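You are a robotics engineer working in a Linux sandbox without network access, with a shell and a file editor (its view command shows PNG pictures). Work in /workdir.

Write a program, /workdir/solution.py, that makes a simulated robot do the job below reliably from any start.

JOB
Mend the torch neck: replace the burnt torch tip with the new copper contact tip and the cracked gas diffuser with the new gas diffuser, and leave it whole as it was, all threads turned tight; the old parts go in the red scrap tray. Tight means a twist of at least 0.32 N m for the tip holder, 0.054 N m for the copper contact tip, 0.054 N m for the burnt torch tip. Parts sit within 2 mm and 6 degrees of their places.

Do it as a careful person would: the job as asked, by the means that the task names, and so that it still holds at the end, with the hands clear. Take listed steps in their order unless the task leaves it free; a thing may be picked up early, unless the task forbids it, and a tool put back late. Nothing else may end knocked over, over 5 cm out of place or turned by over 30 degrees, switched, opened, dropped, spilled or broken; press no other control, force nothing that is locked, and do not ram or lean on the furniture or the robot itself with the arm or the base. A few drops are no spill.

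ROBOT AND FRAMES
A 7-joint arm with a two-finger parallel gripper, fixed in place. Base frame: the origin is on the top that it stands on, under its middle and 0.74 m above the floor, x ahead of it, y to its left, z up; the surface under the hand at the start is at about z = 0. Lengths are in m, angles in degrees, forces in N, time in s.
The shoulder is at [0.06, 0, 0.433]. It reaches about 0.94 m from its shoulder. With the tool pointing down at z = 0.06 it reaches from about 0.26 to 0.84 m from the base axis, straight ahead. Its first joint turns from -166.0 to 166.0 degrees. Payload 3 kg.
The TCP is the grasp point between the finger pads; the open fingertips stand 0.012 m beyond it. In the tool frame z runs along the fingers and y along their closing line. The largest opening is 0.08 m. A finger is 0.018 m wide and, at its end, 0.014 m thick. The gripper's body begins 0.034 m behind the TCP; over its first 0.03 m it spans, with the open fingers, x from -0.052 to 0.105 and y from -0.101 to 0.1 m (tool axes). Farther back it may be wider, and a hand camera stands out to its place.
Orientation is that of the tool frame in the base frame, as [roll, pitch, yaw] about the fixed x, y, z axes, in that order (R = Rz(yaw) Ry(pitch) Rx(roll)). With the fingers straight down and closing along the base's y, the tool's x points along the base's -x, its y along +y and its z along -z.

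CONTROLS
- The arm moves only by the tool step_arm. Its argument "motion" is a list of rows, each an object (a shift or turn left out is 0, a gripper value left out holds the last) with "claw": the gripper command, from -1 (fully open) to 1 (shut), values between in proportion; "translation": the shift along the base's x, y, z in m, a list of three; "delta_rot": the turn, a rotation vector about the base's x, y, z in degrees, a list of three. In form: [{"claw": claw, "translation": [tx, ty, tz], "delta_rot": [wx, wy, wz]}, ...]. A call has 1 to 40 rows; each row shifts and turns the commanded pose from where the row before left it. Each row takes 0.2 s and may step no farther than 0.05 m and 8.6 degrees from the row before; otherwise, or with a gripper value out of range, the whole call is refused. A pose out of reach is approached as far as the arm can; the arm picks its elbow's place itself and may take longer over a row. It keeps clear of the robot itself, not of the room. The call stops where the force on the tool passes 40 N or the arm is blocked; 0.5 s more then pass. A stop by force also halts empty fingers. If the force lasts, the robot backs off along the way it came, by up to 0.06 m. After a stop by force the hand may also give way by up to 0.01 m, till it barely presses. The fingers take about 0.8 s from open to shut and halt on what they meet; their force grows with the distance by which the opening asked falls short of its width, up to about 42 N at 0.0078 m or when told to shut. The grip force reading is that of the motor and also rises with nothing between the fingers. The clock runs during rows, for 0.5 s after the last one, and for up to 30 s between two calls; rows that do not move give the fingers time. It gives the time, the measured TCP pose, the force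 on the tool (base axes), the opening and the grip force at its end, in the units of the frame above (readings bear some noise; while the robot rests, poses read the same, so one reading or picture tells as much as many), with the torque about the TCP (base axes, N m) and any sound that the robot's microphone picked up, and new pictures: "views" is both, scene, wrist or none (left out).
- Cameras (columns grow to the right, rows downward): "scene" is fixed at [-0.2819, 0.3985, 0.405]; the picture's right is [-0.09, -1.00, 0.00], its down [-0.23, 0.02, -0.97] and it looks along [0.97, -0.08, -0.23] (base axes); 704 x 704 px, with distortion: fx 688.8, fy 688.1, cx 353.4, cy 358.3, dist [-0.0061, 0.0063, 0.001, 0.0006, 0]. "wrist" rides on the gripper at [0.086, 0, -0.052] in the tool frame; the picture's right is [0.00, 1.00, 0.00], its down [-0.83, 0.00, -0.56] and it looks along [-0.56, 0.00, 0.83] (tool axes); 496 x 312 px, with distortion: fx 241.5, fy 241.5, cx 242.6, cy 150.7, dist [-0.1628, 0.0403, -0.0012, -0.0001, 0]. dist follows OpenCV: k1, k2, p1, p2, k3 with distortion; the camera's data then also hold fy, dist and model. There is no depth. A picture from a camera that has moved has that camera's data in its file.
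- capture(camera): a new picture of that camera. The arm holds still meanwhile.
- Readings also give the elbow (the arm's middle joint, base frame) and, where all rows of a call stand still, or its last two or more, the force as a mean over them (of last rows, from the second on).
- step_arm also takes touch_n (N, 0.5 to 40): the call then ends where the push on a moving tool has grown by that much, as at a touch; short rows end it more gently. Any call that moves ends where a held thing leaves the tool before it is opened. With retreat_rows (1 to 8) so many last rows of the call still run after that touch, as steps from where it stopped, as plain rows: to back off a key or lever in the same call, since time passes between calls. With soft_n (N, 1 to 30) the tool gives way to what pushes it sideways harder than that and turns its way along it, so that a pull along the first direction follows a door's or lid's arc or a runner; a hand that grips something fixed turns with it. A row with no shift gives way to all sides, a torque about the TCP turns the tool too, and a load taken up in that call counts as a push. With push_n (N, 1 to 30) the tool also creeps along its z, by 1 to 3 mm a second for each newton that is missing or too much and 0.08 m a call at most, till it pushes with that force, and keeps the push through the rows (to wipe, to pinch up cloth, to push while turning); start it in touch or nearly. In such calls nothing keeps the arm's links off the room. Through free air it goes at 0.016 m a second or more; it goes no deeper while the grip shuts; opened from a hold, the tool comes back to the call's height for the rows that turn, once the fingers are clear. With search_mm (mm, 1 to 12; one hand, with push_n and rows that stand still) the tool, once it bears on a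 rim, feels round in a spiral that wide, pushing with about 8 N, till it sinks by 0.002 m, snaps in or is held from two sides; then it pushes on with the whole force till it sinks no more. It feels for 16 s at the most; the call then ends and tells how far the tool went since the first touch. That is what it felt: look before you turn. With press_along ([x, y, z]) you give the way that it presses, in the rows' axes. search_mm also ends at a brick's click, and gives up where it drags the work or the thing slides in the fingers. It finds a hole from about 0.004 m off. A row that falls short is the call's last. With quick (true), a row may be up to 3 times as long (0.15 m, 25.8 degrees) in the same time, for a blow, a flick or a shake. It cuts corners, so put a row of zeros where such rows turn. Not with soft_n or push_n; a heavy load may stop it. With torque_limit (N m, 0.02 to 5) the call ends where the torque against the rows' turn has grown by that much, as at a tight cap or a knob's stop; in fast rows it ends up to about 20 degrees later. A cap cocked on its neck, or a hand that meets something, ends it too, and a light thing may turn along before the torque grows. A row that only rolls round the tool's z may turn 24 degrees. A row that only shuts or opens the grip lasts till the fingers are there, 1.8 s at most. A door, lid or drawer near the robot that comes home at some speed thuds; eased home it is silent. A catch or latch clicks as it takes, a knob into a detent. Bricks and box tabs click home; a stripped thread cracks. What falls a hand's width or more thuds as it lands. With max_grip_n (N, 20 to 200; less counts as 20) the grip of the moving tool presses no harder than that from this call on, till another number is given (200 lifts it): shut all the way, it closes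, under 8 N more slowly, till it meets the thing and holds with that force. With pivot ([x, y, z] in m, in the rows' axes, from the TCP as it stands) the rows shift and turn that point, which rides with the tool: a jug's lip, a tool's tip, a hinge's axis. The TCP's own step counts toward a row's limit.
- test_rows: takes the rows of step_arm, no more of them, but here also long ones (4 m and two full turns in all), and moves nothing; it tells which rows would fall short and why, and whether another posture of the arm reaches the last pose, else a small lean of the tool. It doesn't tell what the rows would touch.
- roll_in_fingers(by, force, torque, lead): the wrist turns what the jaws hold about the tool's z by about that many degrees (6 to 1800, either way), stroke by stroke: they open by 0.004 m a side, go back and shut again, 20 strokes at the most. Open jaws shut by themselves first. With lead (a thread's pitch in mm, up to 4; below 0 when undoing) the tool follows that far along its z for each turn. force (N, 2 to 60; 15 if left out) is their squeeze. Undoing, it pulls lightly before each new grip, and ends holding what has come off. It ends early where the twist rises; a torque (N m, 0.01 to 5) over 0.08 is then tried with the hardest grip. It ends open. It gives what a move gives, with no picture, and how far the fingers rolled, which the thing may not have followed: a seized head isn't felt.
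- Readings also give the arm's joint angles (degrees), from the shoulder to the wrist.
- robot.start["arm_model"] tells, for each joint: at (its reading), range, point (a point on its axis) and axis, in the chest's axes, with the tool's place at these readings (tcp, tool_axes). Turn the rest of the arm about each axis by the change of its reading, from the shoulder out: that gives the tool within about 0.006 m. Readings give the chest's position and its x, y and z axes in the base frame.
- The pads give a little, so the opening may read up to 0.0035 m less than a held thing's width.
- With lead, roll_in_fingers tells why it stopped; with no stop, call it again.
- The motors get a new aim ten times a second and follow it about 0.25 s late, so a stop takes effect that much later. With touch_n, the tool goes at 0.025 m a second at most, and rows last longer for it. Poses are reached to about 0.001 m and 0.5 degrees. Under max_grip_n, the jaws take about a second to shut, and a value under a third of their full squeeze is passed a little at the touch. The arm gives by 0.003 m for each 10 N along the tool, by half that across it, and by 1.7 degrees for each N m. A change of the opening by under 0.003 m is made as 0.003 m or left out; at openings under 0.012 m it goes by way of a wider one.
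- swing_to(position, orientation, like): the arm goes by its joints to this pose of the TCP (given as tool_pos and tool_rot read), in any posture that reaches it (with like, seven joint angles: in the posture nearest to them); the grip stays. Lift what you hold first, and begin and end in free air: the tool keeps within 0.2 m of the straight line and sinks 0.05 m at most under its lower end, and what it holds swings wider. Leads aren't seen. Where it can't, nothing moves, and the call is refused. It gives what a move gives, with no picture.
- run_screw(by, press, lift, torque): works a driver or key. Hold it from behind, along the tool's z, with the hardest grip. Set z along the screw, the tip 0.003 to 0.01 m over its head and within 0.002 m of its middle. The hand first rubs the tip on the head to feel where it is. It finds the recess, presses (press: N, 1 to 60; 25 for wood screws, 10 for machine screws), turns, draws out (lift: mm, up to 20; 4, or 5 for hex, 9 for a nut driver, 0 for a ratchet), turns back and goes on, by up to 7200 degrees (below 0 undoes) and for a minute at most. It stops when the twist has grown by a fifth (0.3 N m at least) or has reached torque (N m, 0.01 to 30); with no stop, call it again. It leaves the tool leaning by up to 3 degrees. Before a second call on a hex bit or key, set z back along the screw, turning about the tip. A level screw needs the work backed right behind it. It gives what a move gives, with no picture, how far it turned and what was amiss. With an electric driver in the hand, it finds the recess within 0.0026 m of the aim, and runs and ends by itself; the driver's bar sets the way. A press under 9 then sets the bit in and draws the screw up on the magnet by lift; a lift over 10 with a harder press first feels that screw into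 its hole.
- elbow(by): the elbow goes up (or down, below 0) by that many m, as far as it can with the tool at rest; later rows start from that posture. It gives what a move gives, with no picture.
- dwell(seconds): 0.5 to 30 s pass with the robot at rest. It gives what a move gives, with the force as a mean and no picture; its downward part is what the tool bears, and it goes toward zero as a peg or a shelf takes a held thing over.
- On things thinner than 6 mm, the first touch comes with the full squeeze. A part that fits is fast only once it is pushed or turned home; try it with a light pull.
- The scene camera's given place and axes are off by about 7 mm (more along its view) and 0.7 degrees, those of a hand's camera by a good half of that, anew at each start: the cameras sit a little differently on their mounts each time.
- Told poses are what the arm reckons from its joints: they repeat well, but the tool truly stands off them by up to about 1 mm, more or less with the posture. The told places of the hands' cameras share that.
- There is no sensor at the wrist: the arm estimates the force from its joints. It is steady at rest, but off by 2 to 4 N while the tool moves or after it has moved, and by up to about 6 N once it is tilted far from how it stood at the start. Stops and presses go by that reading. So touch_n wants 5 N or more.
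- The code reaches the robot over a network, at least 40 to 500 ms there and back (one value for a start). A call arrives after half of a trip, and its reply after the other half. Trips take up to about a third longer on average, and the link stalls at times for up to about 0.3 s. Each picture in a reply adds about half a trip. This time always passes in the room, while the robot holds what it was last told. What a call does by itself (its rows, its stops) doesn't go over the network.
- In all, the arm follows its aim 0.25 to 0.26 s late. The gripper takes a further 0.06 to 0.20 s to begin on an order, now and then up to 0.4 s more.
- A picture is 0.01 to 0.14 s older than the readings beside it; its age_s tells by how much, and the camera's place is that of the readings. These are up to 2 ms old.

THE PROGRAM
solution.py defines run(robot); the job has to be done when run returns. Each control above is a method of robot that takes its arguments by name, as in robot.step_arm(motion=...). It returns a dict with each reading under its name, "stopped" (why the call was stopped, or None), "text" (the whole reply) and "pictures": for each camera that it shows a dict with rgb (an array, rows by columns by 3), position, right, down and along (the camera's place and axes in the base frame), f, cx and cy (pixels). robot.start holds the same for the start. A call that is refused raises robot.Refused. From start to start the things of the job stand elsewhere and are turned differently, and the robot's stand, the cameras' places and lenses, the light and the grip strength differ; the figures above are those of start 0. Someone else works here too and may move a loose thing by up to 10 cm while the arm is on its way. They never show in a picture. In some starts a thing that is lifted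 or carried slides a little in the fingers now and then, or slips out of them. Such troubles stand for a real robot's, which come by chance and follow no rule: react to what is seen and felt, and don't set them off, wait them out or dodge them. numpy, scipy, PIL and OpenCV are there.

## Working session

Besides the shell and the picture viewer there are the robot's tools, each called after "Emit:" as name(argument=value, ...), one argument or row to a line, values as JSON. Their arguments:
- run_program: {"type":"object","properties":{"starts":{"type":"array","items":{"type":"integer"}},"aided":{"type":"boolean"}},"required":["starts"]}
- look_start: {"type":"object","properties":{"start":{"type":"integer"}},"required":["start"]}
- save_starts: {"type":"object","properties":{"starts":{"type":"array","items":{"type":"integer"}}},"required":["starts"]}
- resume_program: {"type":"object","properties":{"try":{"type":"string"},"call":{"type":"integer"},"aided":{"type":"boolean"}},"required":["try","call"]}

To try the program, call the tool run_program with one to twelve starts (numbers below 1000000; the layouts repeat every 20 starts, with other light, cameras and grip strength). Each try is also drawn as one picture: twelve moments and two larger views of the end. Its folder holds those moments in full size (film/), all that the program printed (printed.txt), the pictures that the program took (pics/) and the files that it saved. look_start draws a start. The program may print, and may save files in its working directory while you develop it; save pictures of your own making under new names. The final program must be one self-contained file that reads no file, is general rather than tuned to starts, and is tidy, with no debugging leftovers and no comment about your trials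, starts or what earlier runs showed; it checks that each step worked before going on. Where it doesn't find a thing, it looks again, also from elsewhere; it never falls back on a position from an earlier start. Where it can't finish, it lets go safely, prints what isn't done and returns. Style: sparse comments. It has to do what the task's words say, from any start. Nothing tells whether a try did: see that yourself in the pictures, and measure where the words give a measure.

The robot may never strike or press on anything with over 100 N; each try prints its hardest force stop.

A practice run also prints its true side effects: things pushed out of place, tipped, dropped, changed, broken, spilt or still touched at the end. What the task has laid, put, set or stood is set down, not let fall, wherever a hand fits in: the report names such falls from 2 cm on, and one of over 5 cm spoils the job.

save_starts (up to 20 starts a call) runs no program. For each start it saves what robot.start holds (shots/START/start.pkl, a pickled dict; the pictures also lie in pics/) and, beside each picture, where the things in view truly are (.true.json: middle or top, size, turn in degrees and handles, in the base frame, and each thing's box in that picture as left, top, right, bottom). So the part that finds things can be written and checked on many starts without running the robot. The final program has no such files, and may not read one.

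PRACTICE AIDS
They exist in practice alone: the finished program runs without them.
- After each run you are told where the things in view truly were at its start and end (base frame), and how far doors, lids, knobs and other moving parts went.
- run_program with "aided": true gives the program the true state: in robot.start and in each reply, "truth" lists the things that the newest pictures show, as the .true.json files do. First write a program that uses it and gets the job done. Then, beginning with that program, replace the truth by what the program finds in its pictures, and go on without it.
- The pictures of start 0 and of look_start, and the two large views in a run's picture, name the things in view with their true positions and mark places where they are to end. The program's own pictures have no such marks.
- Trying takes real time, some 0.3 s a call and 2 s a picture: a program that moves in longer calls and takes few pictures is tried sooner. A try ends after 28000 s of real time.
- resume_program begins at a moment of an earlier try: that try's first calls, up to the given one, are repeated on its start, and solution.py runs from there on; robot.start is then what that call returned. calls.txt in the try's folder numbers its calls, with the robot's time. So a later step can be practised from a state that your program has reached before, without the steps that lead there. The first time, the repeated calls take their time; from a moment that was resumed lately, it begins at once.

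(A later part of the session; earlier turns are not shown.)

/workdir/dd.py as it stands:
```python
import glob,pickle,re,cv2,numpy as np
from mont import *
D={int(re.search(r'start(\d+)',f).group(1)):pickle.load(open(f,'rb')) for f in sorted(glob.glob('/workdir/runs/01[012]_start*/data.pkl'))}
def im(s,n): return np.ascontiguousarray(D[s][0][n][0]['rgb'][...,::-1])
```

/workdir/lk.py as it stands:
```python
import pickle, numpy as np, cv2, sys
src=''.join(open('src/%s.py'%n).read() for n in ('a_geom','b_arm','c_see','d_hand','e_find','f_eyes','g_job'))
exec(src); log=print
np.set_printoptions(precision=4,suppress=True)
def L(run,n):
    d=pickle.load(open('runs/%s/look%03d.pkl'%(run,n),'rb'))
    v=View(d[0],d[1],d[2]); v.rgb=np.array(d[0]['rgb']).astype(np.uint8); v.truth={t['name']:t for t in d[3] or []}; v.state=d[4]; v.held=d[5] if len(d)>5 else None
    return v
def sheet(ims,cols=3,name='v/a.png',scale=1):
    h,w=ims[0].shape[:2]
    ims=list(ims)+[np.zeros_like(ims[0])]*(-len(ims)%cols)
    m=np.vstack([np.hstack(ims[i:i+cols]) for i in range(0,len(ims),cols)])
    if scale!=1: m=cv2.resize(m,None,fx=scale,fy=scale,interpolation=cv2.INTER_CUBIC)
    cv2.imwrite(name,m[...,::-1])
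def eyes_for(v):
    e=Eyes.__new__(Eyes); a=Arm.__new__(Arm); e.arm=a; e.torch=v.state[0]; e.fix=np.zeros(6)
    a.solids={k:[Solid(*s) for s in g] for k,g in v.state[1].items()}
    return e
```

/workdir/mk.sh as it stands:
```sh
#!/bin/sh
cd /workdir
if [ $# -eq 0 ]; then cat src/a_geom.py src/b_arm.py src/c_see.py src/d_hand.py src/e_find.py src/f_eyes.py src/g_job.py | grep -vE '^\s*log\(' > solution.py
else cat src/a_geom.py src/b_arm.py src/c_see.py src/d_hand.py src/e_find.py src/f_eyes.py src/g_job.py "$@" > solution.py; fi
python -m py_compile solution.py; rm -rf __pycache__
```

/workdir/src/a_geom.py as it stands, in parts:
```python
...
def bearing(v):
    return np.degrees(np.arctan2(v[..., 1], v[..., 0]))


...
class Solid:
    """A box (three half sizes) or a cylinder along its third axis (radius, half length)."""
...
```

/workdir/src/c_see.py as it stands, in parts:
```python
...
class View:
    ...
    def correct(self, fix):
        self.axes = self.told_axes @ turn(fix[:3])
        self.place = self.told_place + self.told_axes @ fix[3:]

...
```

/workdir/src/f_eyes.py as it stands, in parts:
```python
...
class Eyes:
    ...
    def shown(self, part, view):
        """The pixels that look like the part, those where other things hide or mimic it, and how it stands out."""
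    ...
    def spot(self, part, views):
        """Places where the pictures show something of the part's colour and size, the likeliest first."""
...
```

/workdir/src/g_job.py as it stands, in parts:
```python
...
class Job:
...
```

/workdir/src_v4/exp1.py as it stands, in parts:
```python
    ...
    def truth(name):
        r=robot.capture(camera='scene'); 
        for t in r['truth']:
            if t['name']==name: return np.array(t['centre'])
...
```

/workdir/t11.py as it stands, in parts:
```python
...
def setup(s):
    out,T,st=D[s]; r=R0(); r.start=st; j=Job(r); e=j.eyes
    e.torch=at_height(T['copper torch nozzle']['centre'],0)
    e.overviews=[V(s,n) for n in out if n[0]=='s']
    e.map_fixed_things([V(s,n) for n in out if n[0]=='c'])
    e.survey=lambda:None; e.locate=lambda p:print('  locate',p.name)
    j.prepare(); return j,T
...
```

Emit:
run_program(
  starts=[121,124,141,144],
  aided=true,
)

```text
start 121: the program ran to its end; ended at 1198 s after 380 calls; force stops 0; side effects: none; picture: runs/032_start121/film.png
truly, at the start (base frame, m): new gas diffuser middle [0.751, -0.052, 0.01], turned -90.0 degrees; copper contact tip middle [0.647, 0.083, 0.014], turned -47.0 degrees; copper torch nozzle middle [0.6, 0.1, 0.101], turned 0.0 degrees; scrap top [0.39, 0.09, 0.004], turned 0.0 degrees
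truly, at the end (base frame, m): copper contact tip middle [0.6, 0.1, 0.119], turned -95.0 degrees; copper torch nozzle middle [0.6, 0.099, 0.101], turned 19.0 degrees; cracked gas diffuser middle [0.346, 0.082, 0.014], turned 58.0 degrees; scrap top [0.354, 0.109, 0.004], turned -8.0 degrees; torch leaflet middle [0.56, 0.388, 0.133], turned 0.0 degrees; red scrap tray middle [0.354, 0.109, 0.015], turned -8.0 degrees
The nozzle slipped from the fingers.
The burnt tip slipped from the fingers.
The cracked diffuser slipped from the fingers.
The new diffuser slipped from the fingers.
The new tip slipped from the fingers.
The nozzle slipped from the fingers.
The torch neck is mended.

start 124: the program ran to its end; ended at 1035 s after 356 calls; force stops 0; side effects: none; picture: runs/032_start124/film.png
truly, at the start (base frame, m): new gas diffuser middle [0.746, 0.023, 0.01], turned -164.0 degrees; copper contact tip middle [0.792, 0.284, 0.006], turned 98.0 degrees; copper torch nozzle middle [0.55, 0.15, 0.101], turned 0.0 degrees; burnt torch tip middle [0.55, 0.15, 0.119], turned 0.0 degrees; scrap top [0.34, 0.14, 0.004], turned 0.0 degrees; red scrap tray middle [0.34, 0.14, 0.015], turned 0.0 degrees; torch leaflet middle [0.521, 0.352, 0.133], turned 5.0 degrees
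truly, at the end (base frame, m): copper contact tip middle [0.55, 0.15, 0.119], turned 129.0 degrees; copper torch nozzle middle [0.551, 0.15, 0.101], turned -86.0 degrees; burnt torch tip middle [0.364, 0.129, 0.01], turned -18.0 degrees; cracked gas diffuser middle [0.54, 0.246, 0.01], turned 119.0 degrees; scrap top [0.34, 0.139, 0.004], turned -1.0 degrees; torch leaflet middle [0.521, 0.352, 0.133], turned 5.0 degrees; red scrap tray middle [0.34, 0.139, 0.015], turned -1.0 degrees
The nozzle slipped from the fingers.
The burnt tip slipped from the fingers.
The cracked diffuser slipped from the fingers.
Going on, though the cracked diffuser lies where the hand cannot get at it.
The new diffuser slipped from the fingers.
The new tip slipped from the fingers.
Trying again: there was no clear way for the hand.
The nozzle slipped from the fingers.
The nozzle slipped from the fingers.
Not done: put the cracked diffuser in the scrap tray.

start 141: the program ran to its end; ended at 978 s after 329 calls; force stops 0; side effects: none; picture: runs/032_start141/film.png
truly, at the start (base frame, m): new gas diffuser middle [0.751, -0.052, 0.01], turned -90.0 degrees; copper contact tip middle [0.647, 0.083, 0.014], turned -47.0 degrees; copper torch nozzle middle [0.6, 0.1, 0.101], turned 0.0 degrees; burnt torch tip middle [0.6, 0.1, 0.119], turned 0.0 degrees; scrap top [0.39, 0.09, 0.004], turned 0.0 degrees
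truly, at the end (base frame, m): copper contact tip middle [0.6, 0.1, 0.119], turned 151.0 degrees; copper torch nozzle middle [0.601, 0.099, 0.101], turned 129.0 degrees; burnt torch tip middle [0.393, 0.125, 0.01], turned -119.0 degrees; cracked gas diffuser middle [0.438, 0.102, 0.014], turned 65.0 degrees; scrap top [0.377, 0.106, 0.004], turned 4.0 degrees; red scrap tray middle [0.377, 0.106, 0.015], turned 4.0 degrees; torch leaflet middle [0.56, 0.388, 0.133], turned 0.0 degrees
The nozzle slipped from the fingers.
The burnt tip slipped from the fingers.
The cracked diffuser slipped from the fingers.
The new diffuser slipped from the fingers.
The new tip slipped from the fingers.
The nozzle slipped from the fingers.
The torch neck is mended.

start 144: the program ran to its end; ended at 700 s after 233 calls; force stops 0; side effects: none; picture: runs/032_start144/film.png
truly, at the start (base frame, m): new gas diffuser middle [0.746, 0.023, 0.01], turned -164.0 degrees; copper contact tip middle [0.792, 0.284, 0.006], turned 98.0 degrees; copper torch nozzle middle [0.55, 0.15, 0.101], turned 0.0 degrees; scrap top [0.34, 0.14, 0.004], turned 0.0 degrees
truly, at the end (base frame, m): neck insulator middle [0.55, 0.15, 0.07], turned 0.0 degrees; new gas diffuser middle [0.55, 0.15, 0.097], turned 113.0 degrees; tip holder middle [0.55, 0.15, 0.093], turned 0.0 degrees; copper contact tip middle [0.717, 0.266, 0.006], turned -85.0 degrees; copper torch nozzle middle [0.46, -0.037, 0.014], turned 36.0 degrees; burnt torch tip middle [0.344, 0.132, 0.01], turned -116.0 degrees; cracked gas diffuser middle [0.352, 0.176, 0.014], turned -33.0 degrees; scrap top [0.34, 0.14, 0.004], turned 0.0 degrees; red scrap tray middle [0.34, 0.14, 0.015], turned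 0.0 degrees; torch leaflet middle [0.521, 0.352, 0.133], turned 5.0 degrees
The nozzle slipped from the fingers.
The burnt tip slipped from the fingers.
The cracked diffuser slipped from the fingers.
The new diffuser slipped from the fingers.
The new tip slipped from the fingers.
Stopping: the new tip was not found.
Not done: screw the new tip in; press the nozzle back on.
```

```bash
cd /workdir && ./sm.sh runs/032_start* | cut -c1-700; for s in 121 141; do echo == $s; grep -B2 'TRUE red scrap' runs/032_start$s/log.txt | grep -v 'scrap top' | cut -c1-170 | tail -n +4 | head -24; done
```

```text
032_start121 cal 10 0.37 #remove_n **INJECT nozzle [ 0.5449 -0.0151  0.2109] !thud.50 **DROPPED nozzle meas/1 #scrap -900 -600 **INJECT burnt tip [0.44   0.0777 0.0998] **DROPPED burnt tip tray 0.88 #scrap **INJECT cracked diffuser [0.4989 0.0858 0.1413] !thud.95 **DROPPED cracked diffuser tray 0.50 tray 0.46 meas/1 meas/1 st 0.7 tray 1.03 #tighten_ 41T 
 fit_diff meas/1 st 1.2 **INJECT new diffuser [0.7183 0.0213 0.1412] !thud.180 **DROPPED new diffuser meas/1 st 1.1 m 20.1 a 0.0 f 0.2 #fit_tip meas?/1 st 4.2 meas?/1 st 3.7 **INJECT new tip [ 0.647  -0.0015  0.0571] **DROPPED new tip meas/1 st 0.4 m 2.6 a -0.3 900 595T 2T f 0.2 #fit_nozz meas/1 st 0.5 **INJECT nozzle [0.491  0.0224 0.1979] !thud.317 **DROPPED nozzle meas/1 !nudge>shut.330 meas/1 st 0.5 m 43.3 a 6.6 f 0.2
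032_start124 cal 10 0.20 #remove_n **INJECT nozzle [0.5154 0.0641 0.2087] !thud.48 **DROPPED nozzle meas/1 #scrap -890 -720 **INJECT burnt tip [0.3878 0.1291 0.1005] **DROPPED burnt tip tray 0.90 #scrap **INJECT cracked diffuser [0.4708 0.1532 0.1414] !thud.100 **DROPPED cracked diffuser tray 0.47 tray 0.47 meas/1 !nudge>shut.133 #tighten_ 42T 
 fit_diff meas/1 st 0.8 **INJECT new diffuser [0.6827 0.0628 0.1416] !thud.165 **DROPPED new diffuser meas/1 st 0.3 m 21.9 a 1.9 f 0.8 #fit_tip meas/1 st 0.9 **INJECT new tip [0.7316 0.2107 0.0515] **DROPPED new tip meas/1 st 0.2 m 0.6 a 0.6 900 527T 2T f 0.8 #fit_nozz meas/1 st 0.3 **AGAIN there was no clear way for the hand **INJECT nozzle [0.4733 0.0627 0.08  ] **DROPPED nozzle meas/1 st 0.2 !thud.310 SLIDE NOZ [-31.2, -15.0, 95.9] **DROPPED nozzle meas/1 st 0.4 m 14.1 a 14.1 f 0.4
032_start141 !swing.9 cal 10 0.28 #remove_n **INJECT nozzle [ 0.5251 -0.0515  0.2111] !thud.44 **DROPPED nozzle meas/1 #scrap -900 -660 **INJECT burnt tip [0.4489 0.1605 0.107 ] **DROPPED burnt tip tray 0.00 tray 0.00 meas?/1 st 0.7 tray 0.89 #scrap **INJECT cracked diffuser [0.4463 0.1076 0.1408] !thud.118 **DROPPED cracked diffuser tray 1.07 #tighten_ 42T 
 fit_diff meas/1 st 0.6 **INJECT new diffuser [ 0.7285 -0.0332  0.1416] !thud.155 **DROPPED new diffuser meas/1 st 0.3 m 18.3 a -1.2 f 1.1 #fit_tip meas?/1 st 2.5 **INJECT new tip [0.6542 0.0242 0.0521] **DROPPED new tip meas/1 st 0.3 m 0.7 a 0.7 900 725T 2T f 1.0 #fit_nozz meas/1 st 0.4 **INJECT nozzle [ 0.496  -0.0117  0.183 ] !thud.277 **DROPPED nozzle meas/1 st 0.2 m 12.9 a 12.9 f 0.9
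032_start144 cal 10 0.27 #remove_n **INJECT nozzle [ 0.4694 -0.0502  0.1953] !thud.50 **DROPPED nozzle meas/1 #scrap -850 -720 **INJECT burnt tip [0.4036 0.1309 0.1055] **DROPPED burnt tip tray 0.94 #scrap **INJECT cracked diffuser [0.4099 0.1252 0.1418] !thud.98 **DROPPED cracked diffuser tray 1.01 #tighten_ 232 142T 
 fit_diff meas/1 st 1.4 **INJECT new diffuser [0.6243 0.1026 0.1413] !thud.134 **DROPPED new diffuser meas/1 st 0.7 m 21.2 a 1.2 f 0.2 #fit_tip meas/1 **UNTWIST from [ 19.  79.   6.  40.  -7.  61. -97.] !untwist.185 !swing.186 !untwist.186 **UNTWIST True [ 24.  -4.  -2. 134.   0.  50.  32.] st 0.3 **INJECT new tip [0.7173 0.1396 0.0509] **DROPPED new tip meas-NO/1 **UNTWIST from [ -4.   8. -16. 145.  26.  37.  38.] !untwist.228 !swing.229 !untwist.229 **UNTWIST True [-17.  -4.  -1. 135.   0.  50.  28.] **STOP Traceback (most recent call last):
== 121
--
  .50 reached><lambda>>go>travel t 90.8 [0.5449, -0.0142, 0.2107] [172, -18, 150] F [-0.8, 1.3, 0.3] w 0.0362 heard: thud
     TRUE NOZ [0.489, 0.023, 0.029] yaw 43.0 tilt 64
     TRUE red scrap tray [0.387, 0.091, 0.015] yaw -1.0 tilt 0
  .51 go>travel>shut t 92.9 [0.5442, -0.0153, 0.2107] [172, -18, 150] F [-0.8, 1.8, 0.6] w 0.0
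     TRUE NOZ [0.49, 0.023, 0.027] yaw 47.0 tilt 68
     TRUE red scrap tray [0.383, 0.094, 0.015] yaw -1.0 tilt 0
--
     TRUE NOZ [0.503, 0.062, 0.014] yaw 170.0 tilt 90
     TRUE otip [0.406, 0.101, 0.01] yaw 31.0 tilt 90
     TRUE red scrap tray [0.354, 0.109, 0.015] yaw -8.0 tilt 0
== 141
--
     TRUE NOZ [0.486, 0.017, 0.014] yaw 29.0 tilt 90
     TRUE otip [0.375, 0.092, 0.01] yaw -119.0 tilt 90
     TRUE red scrap tray [0.377, 0.106, 0.015] yaw 4.0 tilt 0
```

```bash
cd /workdir && n=$(grep -n 'DROPPED new tip' runs/032_start144/log.txt | cut -d: -f1); tail -n +$((n-4)) runs/032_start144/log.txt | grep -vE '^  \.|^elbow' | cut -c1-190 | head -40
```

```text
     TRUE TIP [0.717, 0.232, 0.006] yaw -89.0 tilt 90
     TRUE TIP [0.717, 0.266, 0.006] yaw -85.0 tilt 90
DROPPED new tip
  look 34 [29, 36, -11, 104, 10, 41, 73]
  look 35 [18, 42, -3, 90, 21, 54, 63]
  look 36 [8, 31, -6, 108, 22, 50, 46]
  look 37 [36, 17, -8, 137, 5, 26, 83]
  look 38 [23, 65, -4, 50, 4, 66, 60]
  look 39 [11, 60, 11, 83, 9, 36, -91]
  look 40 [18, 52, 3, 97, 20, 20, -58]
 > measure new tip False [0.7154 0.1426 0.0409] [ 0.142  -0.9899  0.    ] end True 7.8s
  look 41 [0, 48, -7, 80, -10, 60, -60]
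  look 42 [4, 8, -9, 146, -29, 30, -59]
  look 43 [19, -5, 4, 166, 45, 22, 62]
  look 44 [-4, 8, -16, 145, 26, 37, 38]
UNTWIST from [ -4.   8. -16. 145.  26.  37.  38.]
UNTWIST True [-17.  -4.  -1. 135.   0.  50.  28.]
  look 45 [4, -11, 10, 169, 10, 52, 5]
STOP Traceback (most recent call last):
  File "solution.py", line 1802, in run
    job.work(undone)
    ~~~~~~~~^^^^^^^^
  File "solution.py", line 1776, in work
    self.persist(step, part)
    ~~~~~~~~~~~~^^^^^^^^^^^^
  File "solution.py", line 1607, in persist
    return step(part)
  File "solution.py", line 1734, in fit_tip
    self.release(self.mount(part, HOLDER_TOP, TIP_IN_MOUTH, -np.inf, in_mouth), standing)
                 ~~~~~~~~~~^^^^^^^^^^^^^^^^^^^^^^^^^^^^^^^^^^^^^^^^^^^^^^^^^^^
  File "solution.py", line 1656, in mount
    grasp = self.take_off(part) or self.take(part, self.mountable)
                                   ~~~~~~~~~^^^^^^^^^^^^^^^^^^^^^^
  File "solution.py", line 1508, in take
    self.eyes.locate(part)
    ~~~~~~~~~~~~~~~~^^^^^^
  File "solution.py", line 1327, in locate
    raise Failed(f"the {part.name} was not found")
<run_path>.Failed: the new tip was not found
```

```bash
cd /workdir && cat > t27.py <<'E'
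from t11 import *
import sys
run=sys.argv[1]; lay=int(run.split('start')[1])%20; j,T=setup(lay); p=getattr(j,sys.argv[2]); ims=[]
names={'new_tip':'copper contact tip','old_tip':'burnt torch tip','old_diffuser':'cracked gas diffuser','new_diffuser':'new gas diffuser','nozzle':'copper torch nozzle'}
for n in map(int,sys.argv[3:]):
    v=L(run,n); e=j.eyes; j.arm.solids={k:[Solid(*s) for s in g] for k,g in v.state[1].items()}
    m,h,c=e.shown(p,v)
    print(n,[np.round(q,3) for q in e.spot(p,[v])], v.truth.get(names[sys.argv[2]],{}).get('centre'))
    im=v.rgb.copy(); im[h]=(im[h]*0.6+[0,0,80]).astype(np.uint8); im[m]=[0,255,0]
    ims.append(im)
sheet(ims,3)
print([ (np.round(s.centre,3),np.round(bearing(s.axes[:,0]),1)) for s in j.arm.solids['leaflet']])
E
python t27.py 032_start144 new_tip 34 35 36 38 39 40
```

```text
34 [] [0.717, 0.266, 0.006]
35 [] [0.717, 0.266, 0.006]
36 [] [0.717, 0.266, 0.006]
38 [array([0.717, 0.265, 0.012])] [0.717, 0.266, 0.006]
39 [] [0.717, 0.266, 0.006]
40 [] [0.717, 0.266, 0.006]
[(array([0.521, 0.374, 0.107]), np.float64(4.9)), (array([0.518, 0.415, 0.1  ]), np.float64(4.9))]
```

View /workdir/v/a.png

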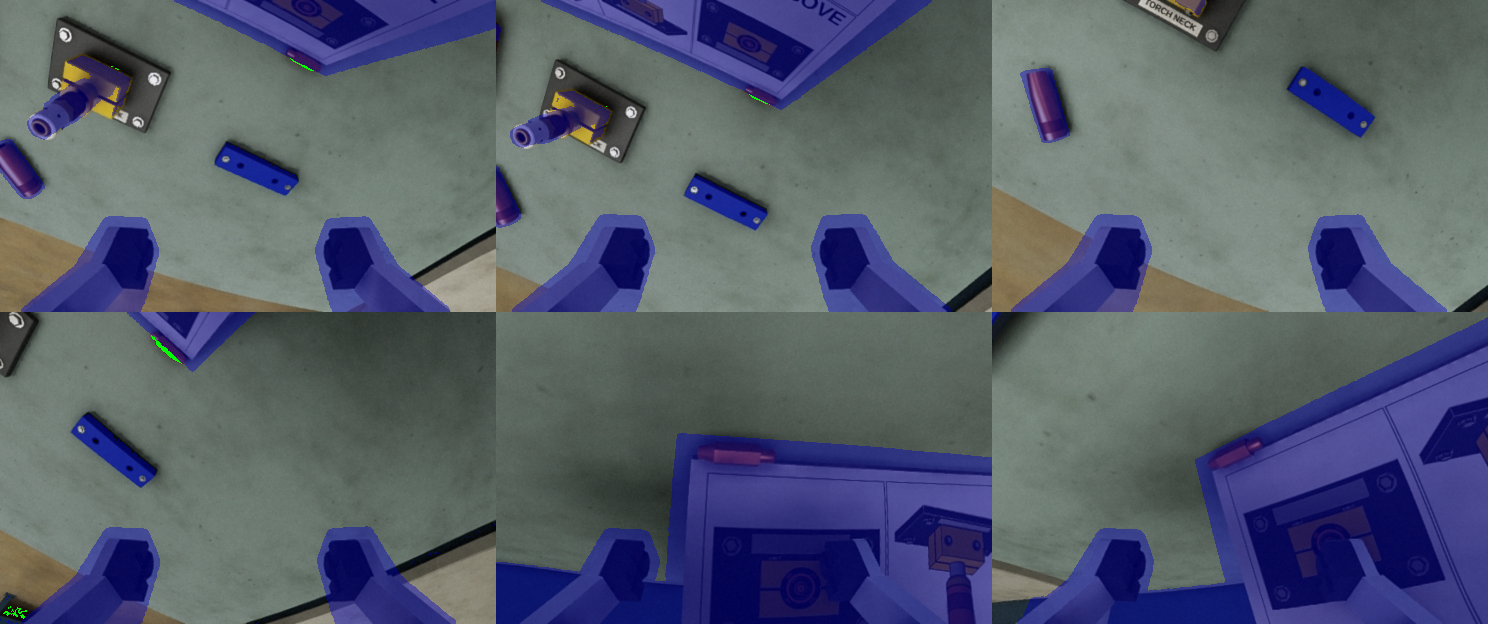

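```bash
cd /workdir && rm -rf src_v5 && cp -r src src_v5 && ./mk.sh && grep -cE '^\s*log\(|INJECT|truth|pickle' solution.py; awk 'length>120' solution.py | wc -l; md5sum solution.py
```

```text
0
0
44c656629c6dc952cf9c27a87567cd8a  solution.py
```

Emit:
run_program(
  starts=[200,201,202,203,204,205,206,207,208,209],
)

```text
start 200: the program ran to its end; ended at 687 s after 227 calls; force stops 0; side effects: none; picture: runs/033_start200/film.png
truly, at the start (base frame, m): new gas diffuser middle [0.492, 0.162, 0.01], turned -93.0 degrees; copper contact tip middle [0.448, 0.183, 0.006], turned -113.0 degrees; copper torch nozzle middle [0.495, 0.283, 0.101], turned -135.0 degrees; scrap top [0.636, 0.438, 0.004], turned -135.0 degrees
truly, at the end (base frame, m): copper contact tip middle [0.495, 0.283, 0.119], turned -12.0 degrees; copper torch nozzle middle [0.496, 0.283, 0.101], turned -45.0 degrees; burnt torch tip middle [0.633, 0.408, 0.023], turned -45.0 degrees; cracked gas diffuser middle [0.641, 0.471, 0.014], turned -135.0 degrees; scrap top [0.637, 0.439, 0.004], turned -135.0 degrees; red scrap tray middle [0.637, 0.439, 0.015], turned -135.0 degrees; torch leaflet middle [0.616, 0.027, 0.133], turned -144.0 degrees
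The torch neck is mended.

start 201: the program ran to its end; ended at 716 s after 255 calls; force stops 0; side effects: none; picture: runs/033_start201/film.png
truly, at the start (base frame, m): new gas diffuser middle [0.751, -0.052, 0.01], turned -89.0 degrees; copper contact tip middle [0.647, 0.084, 0.014], turned -47.0 degrees; copper torch nozzle middle [0.6, 0.1, 0.101], turned 0.0 degrees; scrap top [0.39, 0.09, 0.004], turned 0.0 degrees
truly, at the end (base frame, m): copper contact tip middle [0.6, 0.1, 0.119], turned -99.0 degrees; copper torch nozzle middle [0.601, 0.1, 0.101], turned 49.0 degrees; burnt torch tip middle [0.366, 0.069, 0.023], turned 110.0 degrees; cracked gas diffuser middle [0.415, 0.109, 0.014], turned -20.0 degrees; scrap top [0.39, 0.09, 0.004], turned 0.0 degrees; red scrap tray middle [0.39, 0.09, 0.015], turned 0.0 degrees; torch leaflet middle [0.56, 0.389, 0.133], turned 0.0 degrees
The torch neck is mended.

start 202: the program ran to its end; ended at 651 s after 208 calls; force stops 0; side effects: none; picture: runs/033_start202/film.png
truly, at the start (base frame, m): new gas diffuser middle [0.43, 0.607, 0.01], turned -55.0 degrees; copper contact tip middle [0.502, 0.455, 0.006], turned 14.0 degrees; copper torch nozzle middle [0.353, 0.495, 0.101], turned 45.0 degrees; scrap top [0.212, 0.339, 0.004], turned 45.0 degrees; red scrap tray middle [0.212, 0.339, 0.015], turned 45.0 degrees; torch leaflet middle [0.113, 0.694, 0.133], turned 49.0 degrees
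truly, at the end (base frame, m): copper contact tip middle [0.353, 0.495, 0.119], turned -31.0 degrees; copper torch nozzle middle [0.353, 0.494, 0.102], turned 96.0 degrees; burnt torch tip middle [0.208, 0.307, 0.023], turned -53.0 degrees; cracked gas diffuser middle [0.216, 0.372, 0.014], turned 75.0 degrees; scrap top [0.212, 0.34, 0.004], turned 45.0 degrees; red scrap tray middle [0.212, 0.34, 0.015], turned 45.0 degrees; torch leaflet middle [0.113, 0.694, 0.133], turned 49.0 degrees
The torch neck is mended.

start 203: the program ran to its end; ended at 839 s after 264 calls; force stops 0; side effects: none; picture: runs/033_start203/film.png
truly, at the start (base frame, m): new gas diffuser middle [0.66, 0.126, 0.01], turned -106.0 degrees; copper contact tip middle [0.736, 0.335, 0.006], turned 48.0 degrees; copper torch nozzle middle [0.55, 0.1, 0.101], turned 0.0 degrees; scrap top [0.34, 0.09, 0.004], turned 0.0 degrees; torch leaflet middle [0.437, 0.302, 0.133], turned 9.0 degrees
truly, at the end (base frame, m): copper contact tip middle [0.55, 0.1, 0.119], turned -112.0 degrees; copper torch nozzle middle [0.55, 0.1, 0.101], turned 60.0 degrees; burnt torch tip middle [0.315, 0.072, 0.023], turned 110.0 degrees; cracked gas diffuser middle [0.365, 0.113, 0.014], turned 150.0 degrees; scrap top [0.34, 0.09, 0.004], turned 0.0 degrees; torch leaflet middle [0.437, 0.302, 0.133], turned 9.0 degrees; red scrap tray middle [0.34, 0.09, 0.015], turned 0.0 degrees
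The torch neck is mended.

start 204: the program ran to its end; ended at 784 s after 246 calls; force stops 0; side effects: none; picture: runs/033_start204/film.png
truly, at the start (base frame, m): new gas diffuser middle [0.746, 0.023, 0.01], turned -164.0 degrees; copper contact tip middle [0.792, 0.283, 0.006], turned 98.0 degrees; copper torch nozzle middle [0.55, 0.15, 0.101], turned 0.0 degrees; burnt torch tip middle [0.55, 0.15, 0.119], turned 0.0 degrees; scrap top [0.34, 0.14, 0.004], turned 0.0 degrees; torch leaflet middle [0.521, 0.352, 0.133], turned 5.0 degrees; red scrap tray middle [0.34, 0.14, 0.015], turned 0.0 degrees
truly, at the end (base frame, m): copper contact tip middle [0.55, 0.15, 0.119], turned -16.0 degrees; copper torch nozzle middle [0.551, 0.15, 0.101], turned 50.0 degrees; burnt torch tip middle [0.316, 0.122, 0.023], turned 120.0 degrees; cracked gas diffuser middle [0.366, 0.163, 0.014], turned 149.0 degrees; scrap top [0.34, 0.14, 0.004], turned 0.0 degrees; torch leaflet middle [0.521, 0.352, 0.133], turned 5.0 degrees; red scrap tray middle [0.34, 0.14, 0.015], turned 0.0 degrees
The new tip slipped from the fingers.
The torch neck is mended.

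start 205: the program ran to its end; ended at 688 s after 220 calls; force stops 0; side effects: none; picture: runs/033_start205/film.png
truly, at the start (base frame, m): new gas diffuser middle [0.602, 0.168, 0.01], turned 14.0 degrees; copper contact tip middle [0.723, 0.327, 0.006], turned -103.0 degrees; copper torch nozzle middle [0.5, 0.2, 0.101], turned 0.0 degrees; burnt torch tip middle [0.5, 0.2, 0.119], turned 0.0 degrees; scrap top [0.29, 0.19, 0.004], turned 0.0 degrees; torch leaflet middle [0.364, 0.435, 0.133], turned 10.0 degrees; red scrap tray middle [0.29, 0.19, 0.015], turned 0.0 degrees
truly, at the end (base frame, m): copper contact tip middle [0.5, 0.2, 0.119], turned -70.0 degrees; copper torch nozzle middle [0.5, 0.2, 0.101], turned 60.0 degrees; burnt torch tip middle [0.316, 0.211, 0.023], turned -93.0 degrees; cracked gas diffuser middle [0.315, 0.159, 0.014], turned -40.0 degrees; scrap top [0.29, 0.19, 0.004], turned 0.0 degrees; torch leaflet middle [0.364, 0.435, 0.133], turned 10.0 degrees; red scrap tray middle [0.29, 0.19, 0.015], turned 0.0 degrees
The torch neck is mended.

start 206: the program ran to its end; ended at 729 s after 239 calls; force stops 0; side effects: none; picture: runs/033_start206/film.png
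truly, at the start (base frame, m): new gas diffuser middle [0.516, 0.095, 0.01], turned 15.0 degrees; copper contact tip middle [0.651, 0.225, 0.006], turned -120.0 degrees; copper torch nozzle middle [0.566, 0.283, 0.101], turned -135.0 degrees; burnt torch tip middle [0.566, 0.283, 0.119], turned -135.0 degrees; scrap top [0.707, 0.438, 0.004], turned -135.0 degrees; torch leaflet middle [0.696, 0.021, 0.133], turned -143.0 degrees
truly, at the end (base frame, m): copper contact tip middle [0.566, 0.283, 0.119], turned 136.0 degrees; copper torch nozzle middle [0.567, 0.283, 0.101], turned -45.0 degrees; burnt torch tip middle [0.704, 0.408, 0.023], turned -48.0 degrees; cracked gas diffuser middle [0.668, 0.442, 0.014], turned -135.0 degrees; scrap top [0.707, 0.438, 0.004], turned -135.0 degrees; red scrap tray middle [0.707, 0.438, 0.015], turned -135.0 degrees; torch leaflet middle [0.696, 0.021, 0.133], turned -143.0 degrees
The torch neck is mended.

start 207: the program ran to its end; ended at 670 s after 224 calls; force stops 0; side effects: none; picture: runs/033_start207/film.png
truly, at the start (base frame, m): new gas diffuser middle [0.746, 0.221, 0.01], turned 9.0 degrees; copper contact tip middle [0.44, 0.229, 0.006], turned 36.0 degrees; copper torch nozzle middle [0.6, 0.15, 0.101], turned 0.0 degrees; scrap top [0.39, 0.14, 0.004], turned 0.0 degrees; red scrap tray middle [0.39, 0.14, 0.015], turned 0.0 degrees
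truly, at the end (base frame, m): copper contact tip middle [0.6, 0.15, 0.119], turned 158.0 degrees; copper torch nozzle middle [0.601, 0.15, 0.101], turned 50.0 degrees; burnt torch tip middle [0.367, 0.119, 0.023], turned 120.0 degrees; cracked gas diffuser middle [0.417, 0.16, 0.014], turned -10.0 degrees; scrap top [0.39, 0.14, 0.004], turned 0.0 degrees; red scrap tray middle [0.39, 0.14, 0.015], turned 0.0 degrees; torch leaflet middle [0.706, 0.408, 0.133], turned 7.0 degrees
The torch neck is mended.

start 208: the program ran to its end; ended at 117 s after 67 calls; force stops 0; side effects: none; picture: runs/033_start208/film.png
truly, at the start (base frame, m): new gas diffuser middle [0.366, 0.268, 0.01], turned 31.0 degrees; copper contact tip middle [0.418, 0.557, 0.006], turned -20.0 degrees; copper torch nozzle middle [0.424, 0.353, 0.101], turned -135.0 degrees; scrap top [0.566, 0.509, 0.004], turned -135.0 degrees; red scrap tray middle [0.566, 0.509, 0.015], turned -135.0 degrees; torch leaflet middle [0.528, 0.167, 0.133], turned -146.0 degrees
truly, at the end (base frame, m): new gas diffuser middle [0.366, 0.268, 0.01], turned 31.0 degrees; copper contact tip middle [0.418, 0.557, 0.006], turned -20.0 degrees; copper torch nozzle middle [0.424, 0.353, 0.101], turned -135.0 degrees; scrap top [0.566, 0.509, 0.004], turned -135.0 degrees; red scrap tray middle [0.566, 0.509, 0.015], turned -135.0 degrees
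Stopping: the new diffuser was not found.
Not done: take the nozzle off; put the burnt tip in the scrap tray; put the cracked diffuser in the scrap tray; make sure that the tip holder is tight; put the new diffuser on; screw the new tip in; press the nozzle back on.

start 209: the program ran to its end; ended at 754 s after 226 calls; force stops 0; side effects: none; picture: runs/033_start209/film.png
truly, at the start (base frame, m): new gas diffuser middle [0.582, 0.573, 0.01], turned -89.0 degrees; copper contact tip middle [0.27, 0.589, 0.006], turned 176.0 degrees; copper torch nozzle middle [0.353, 0.495, 0.101], turned 45.0 degrees; scrap top [0.212, 0.339, 0.004], turned 45.0 degrees; red scrap tray middle [0.212, 0.339, 0.015], turned 45.0 degrees; torch leaflet middle [0.058, 0.601, 0.133], turned 52.0 degrees
truly, at the end (base frame, m): copper contact tip middle [0.353, 0.495, 0.119], turned -35.0 degrees; copper torch nozzle middle [0.354, 0.495, 0.101], turned 96.0 degrees; burnt torch tip middle [0.21, 0.309, 0.023], turned -46.0 degrees; cracked gas diffuser middle [0.216, 0.373, 0.014], turned 55.0 degrees; scrap top [0.212, 0.339, 0.004], turned 45.0 degrees; red scrap tray middle [0.212, 0.339, 0.015], turned 45.0 degrees; torch leaflet middle [0.058, 0.601, 0.133], turned 52.0 degrees
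The torch neck is mended.
```

```bash
cd /workdir; ls runs/033_start208 runs/033_start208/pics | head -70 | tr '\n' ' '; cat runs/033_start208/pics/$(ls runs/033_start208/pics | grep json | tail -1) | head -c 900; cat > src/stop.py <<'E'


def steps(self): return []
Job.steps=steps
E
./mk.sh src/dbg.py src/stop.py
```

```text
runs/033_start208: calls.txt film film.png pics printed.txt solution.py  runs/033_start208/pics: 000_scene.json 000_scene.png 000_wrist.json 000_wrist.png 003_wrist.json 003_wrist.png 007_wrist.json 007_wrist.png 010_wrist.json 010_wrist.png 013_wrist.json 013_wrist.png 015_wrist.json 015_wrist.png 018_wrist.json 018_wrist.png 021_wrist.json 021_wrist.png 024_wrist.json 024_wrist.png 027_wrist.json 027_wrist.png 030_wrist.json 030_wrist.png 034_wrist.json 034_wrist.png 038_wrist.json 038_wrist.png 040_wrist.json 040_wrist.png 043_wrist.json 043_wrist.png 047_wrist.json 047_wrist.png 050_wrist.json 050_wrist.png 053_wrist.json 053_wrist.png 055_wrist.json 055_wrist.png 058_wrist.json 058_wrist.png 060_wrist.json 060_wrist.png 064_wrist.json 064_wrist.png 066_wrist.json 066_wrist.png 070_wrist.json 070_wrist.png 075_wrist.json 075_wrist.png 078_wrist.json 078_wrist.png 082_wrist.json 082_wrist.png {"position": [0.2932, 0.7354, 0.2822], "right": [0.6405, 0.768, -0.0056], "down": [0.7255, -0.6025, 0.3327], "along": [0.2521, -0.2172, -0.943], "f": 241.5, "cx": 242.6, "cy": 150.7, "fy": 241.5, "dist": [-0.1628, 0.0403, -0.0012, -0.0001, 0], "model": "radial", "age_s": 0.038}
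```

Emit:
run_program(
  starts=[208],
  aided=true,
)

```text
start 208: the program ran to its end; ended at 133 s after 73 calls; force stops 0; side effects: none; picture: runs/034_start208/film.png
truly, at the start (base frame, m): new gas diffuser middle [0.366, 0.268, 0.01], turned 31.0 degrees; copper contact tip middle [0.418, 0.557, 0.006], turned -20.0 degrees; copper torch nozzle middle [0.424, 0.353, 0.101], turned -135.0 degrees; scrap top [0.566, 0.509, 0.004], turned -135.0 degrees; red scrap tray middle [0.566, 0.509, 0.015], turned -135.0 degrees; torch leaflet middle [0.528, 0.167, 0.133], turned -146.0 degrees
truly, at the end (base frame, m): new gas diffuser middle [0.366, 0.268, 0.01], turned 31.0 degrees; copper contact tip middle [0.418, 0.557, 0.006], turned -20.0 degrees; copper torch nozzle middle [0.424, 0.353, 0.101], turned -135.0 degrees; scrap top [0.566, 0.509, 0.004], turned -135.0 degrees; torch leaflet middle [0.554, 0.062, 0.133], turned -144.0 degrees; red scrap tray middle [0.566, 0.509, 0.015], turned -135.0 degrees
Stopping: the new diffuser was not found.
The torch neck is mended.
```

```bash
cd /workdir && ./mk.sh && grep -vE '^  \.|^elbow|TRUE' runs/034_start208/log.txt | cut -c1-150 | head -42 | tr '\n' ';'; echo; sed -i 's/lay=int(run.split(.start.)\[1\])%20; j,T=setup(lay);/lay=int(run.split("start")[1])%20; j,T=setup(lay);/' t27.py; python t27.py 034_start208 new_diffuser 2 3 4 15 16 17
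```

```text
  look 1 [56, -41, -12, 163, -9, 57, 13];  look 2 [85, -19, -43, 149, -22, 35, -164];  look 3 [95, 1, -50, 141, 5, 8, -184];  look 4 [54, 16, -7, 125, 22, -1, -199];  look 5 [57, 10, -18, 136, 6, 34, -186];  look 6 [58, 22, -12, 135, 11, 23, -183];  look 7 [65, 23, -19, 135, 18, 24, -99];  look 8 [66, 18, -22, 125, 11, 38, -93];  look 9 [52, 19, -4, 139, 68, 14, -102];  look 10 [73, 24, -26, 134, 25, 26, -13];  look 11 [80, 20, -29, 126, 16, 38, -1];  look 12 [57, 25, -17, 123, 31, 56, 23];  look 13 [75, 4, -30, 147, 5, 29, 91];  look 14 [68, 23, -22, 134, 20, 25, 80];calibrated 10 0.2263; > survey [0.4244 0.3547 0.    ] [-0.494   0.4122 -0.5085 -0.0008 -0.0043  0.0051] 64.4s;  look 15 [18, 27, 20, 122, -16, 34, -130];  look 16 [18, 27, 20, 122, -16, 33, -131];  look 17 [24, -4, 12, 167, -56, 10, -89];  look 18 [26, 41, 18, 99, -24, 28, -162];  look 19 [4, 19, 18, 134, -13, 28, -167];  look 20 [58, 7, 9, 149, -85, 23, -53];  look 21 [9, 30, 18, 118, -29, 21, -150];  look 22 [62, 48, 4, 80, 15, 49, 95];  look 23 [35, 60, 3, 63, 34, 49, 96];  look 24 [50, 15, 26, 145, -38, 8, -148];  look 25 [-16, 6, 24, 152, 34, 21, 76];  look 26 [16, 44, 5, 88, 16, 47, 89];STOP Traceback (most recent call last):;  File "solution.py", line 1802, in run;    job.work(undone);    ~~~~~~~~^^^^^^^^;  File "solution.py", line 1772, in work;    self.prepare();    ~~~~~~~~~~~~^^;  File "solution.py", line 1703, in prepare;    self.eyes.locate(part);    ~~~~~~~~~~~~~~~~^^^^^^;  File "solution.py", line 1327, in locate;    raise Failed(f"the {part.name} was not found");<run_path>.Failed: the new diffuser was not found;;Traceback (most recent call last):
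  File "/workdir/t27.py", line 7, in <module>
    m,h,c=e.shown(p,v)
          ~~~~~~~^^^^^
  File "<string>", line 1172, in shown
KeyError: 'stand'
```

View /workdir/v/a.png

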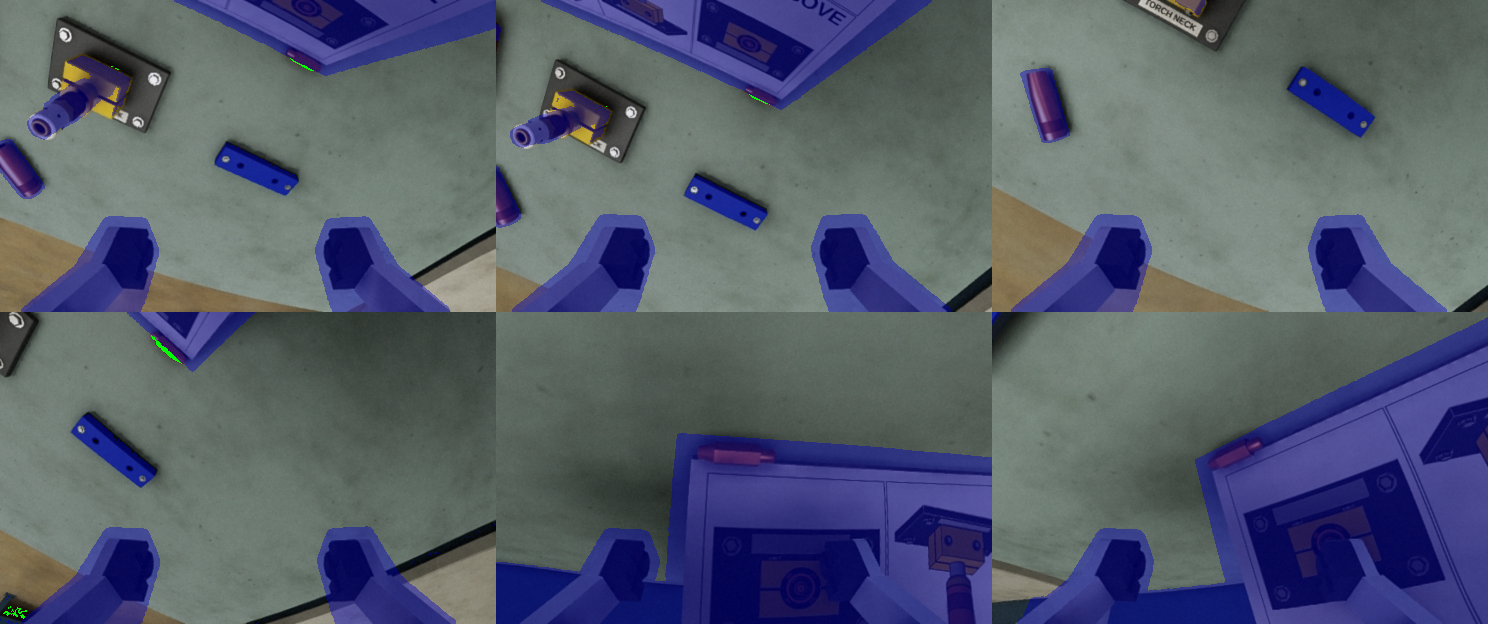

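```bash
cd /workdir && cat > t27.py <<'E'
from t11 import *
import sys
run=sys.argv[1]; lay=int(run.split('start')[1])%20; j,T=setup(lay); p=getattr(j,sys.argv[2]); ims=[]
names={'new_tip':'copper contact tip','old_tip':'burnt torch tip','old_diffuser':'cracked gas diffuser','new_diffuser':'new gas diffuser','nozzle':'copper torch nozzle'}
for n in map(int,sys.argv[3:]):
    v=L(run,n); e=j.eyes; st=v.state if n>14 else L(run,15).state
    if n<15: v.correct(pickle.load(open('runs/%s/look015.pkl'%run,'rb'))[1])
    j.arm.solids={k:[Solid(*s) for s in g] for k,g in st[1].items()}; e.torch=st[0]
    m,h,c=e.shown(p,v)
    t=v.truth.get(names[sys.argv[2]],{}).get('centre')
    print(n,[np.round(q,3) for q in e.spot(p,[v])], t)
    im=v.rgb.copy(); im[h]=(im[h]*0.6+[0,0,80]).astype(np.uint8); im[m]=[0,255,0]
    ims.append(im)
sheet(ims,3)
print([ (np.round(s.centre,3),np.round(bearing(s.axes[:,0]),1)) for s in j.arm.solids['leaflet']])
E
python t27.py 034_start208 new_diffuser 2 3 4 15 17 19
```

```text
2 [] [0.366, 0.268, 0.01]
3 [] [0.366, 0.268, 0.01]
4 [] [0.366, 0.268, 0.01]
15 [] [0.366, 0.268, 0.01]
17 [] [0.366, 0.268, 0.01]
19 [] [0.366, 0.268, 0.01]
[(array([0.48 , 0.582, 0.107]), np.float64(43.5)), (array([0.452, 0.612, 0.1  ]), np.float64(43.5))]
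```

View /workdir/v/a.png

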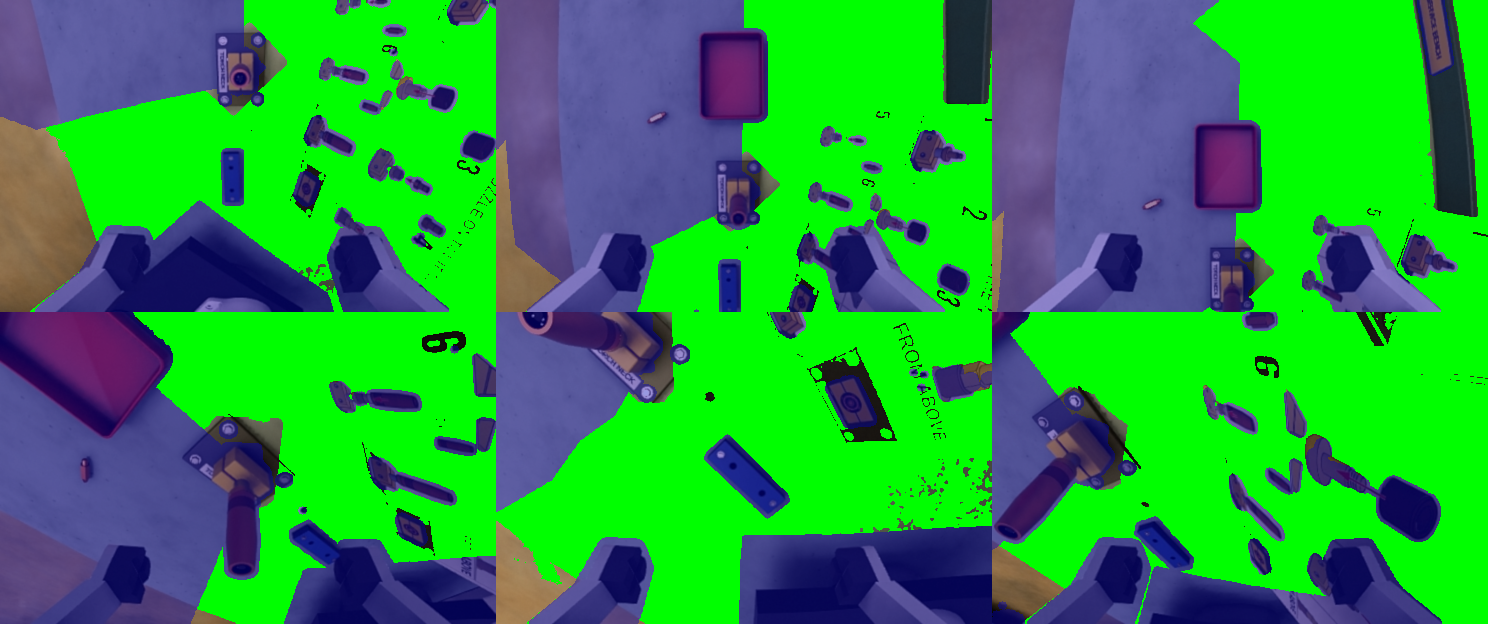

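Emit:
save_starts(
  starts=[208,300,301,302,303,304,305,306,307,308,309,310,311,312,313,314,315,316,317,318],
)

```text
shots/208: start.pkl, pics/000_scene.true.json, pics/000_wrist.true.json
shots/300: start.pkl, pics/000_scene.true.json, pics/000_wrist.true.json
shots/301: start.pkl, pics/000_scene.true.json, pics/000_wrist.true.json
shots/302: start.pkl, pics/000_scene.true.json, pics/000_wrist.true.json
shots/303: start.pkl, pics/000_scene.true.json, pics/000_wrist.true.json
shots/304: start.pkl, pics/000_scene.true.json, pics/000_wrist.true.json
shots/305: start.pkl, pics/000_scene.true.json, pics/000_wrist.true.json
shots/306: start.pkl, pics/000_scene.true.json, pics/000_wrist.true.json
shots/307: start.pkl, pics/000_scene.true.json, pics/000_wrist.true.json
shots/308: start.pkl, pics/000_scene.true.json, pics/000_wrist.true.json
shots/309: start.pkl, pics/000_scene.true.json, pics/000_wrist.true.json
shots/310: start.pkl, pics/000_scene.true.json, pics/000_wrist.true.json
shots/311: start.pkl, pics/000_scene.true.json, pics/000_wrist.true.json
shots/312: start.pkl, pics/000_scene.true.json, pics/000_wrist.true.json
shots/313: start.pkl, pics/000_scene.true.json, pics/000_wrist.true.json
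shots/314: start.pkl, pics/000_scene.true.json, pics/000_wrist.true.json
shots/315: start.pkl, pics/000_scene.true.json, pics/000_wrist.true.json
shots/316: start.pkl, pics/000_scene.true.json, pics/000_wrist.true.json
shots/317: start.pkl, pics/000_scene.true.json, pics/000_wrist.true.json
shots/318: start.pkl, pics/000_scene.true.json, pics/000_wrist.true.json
```

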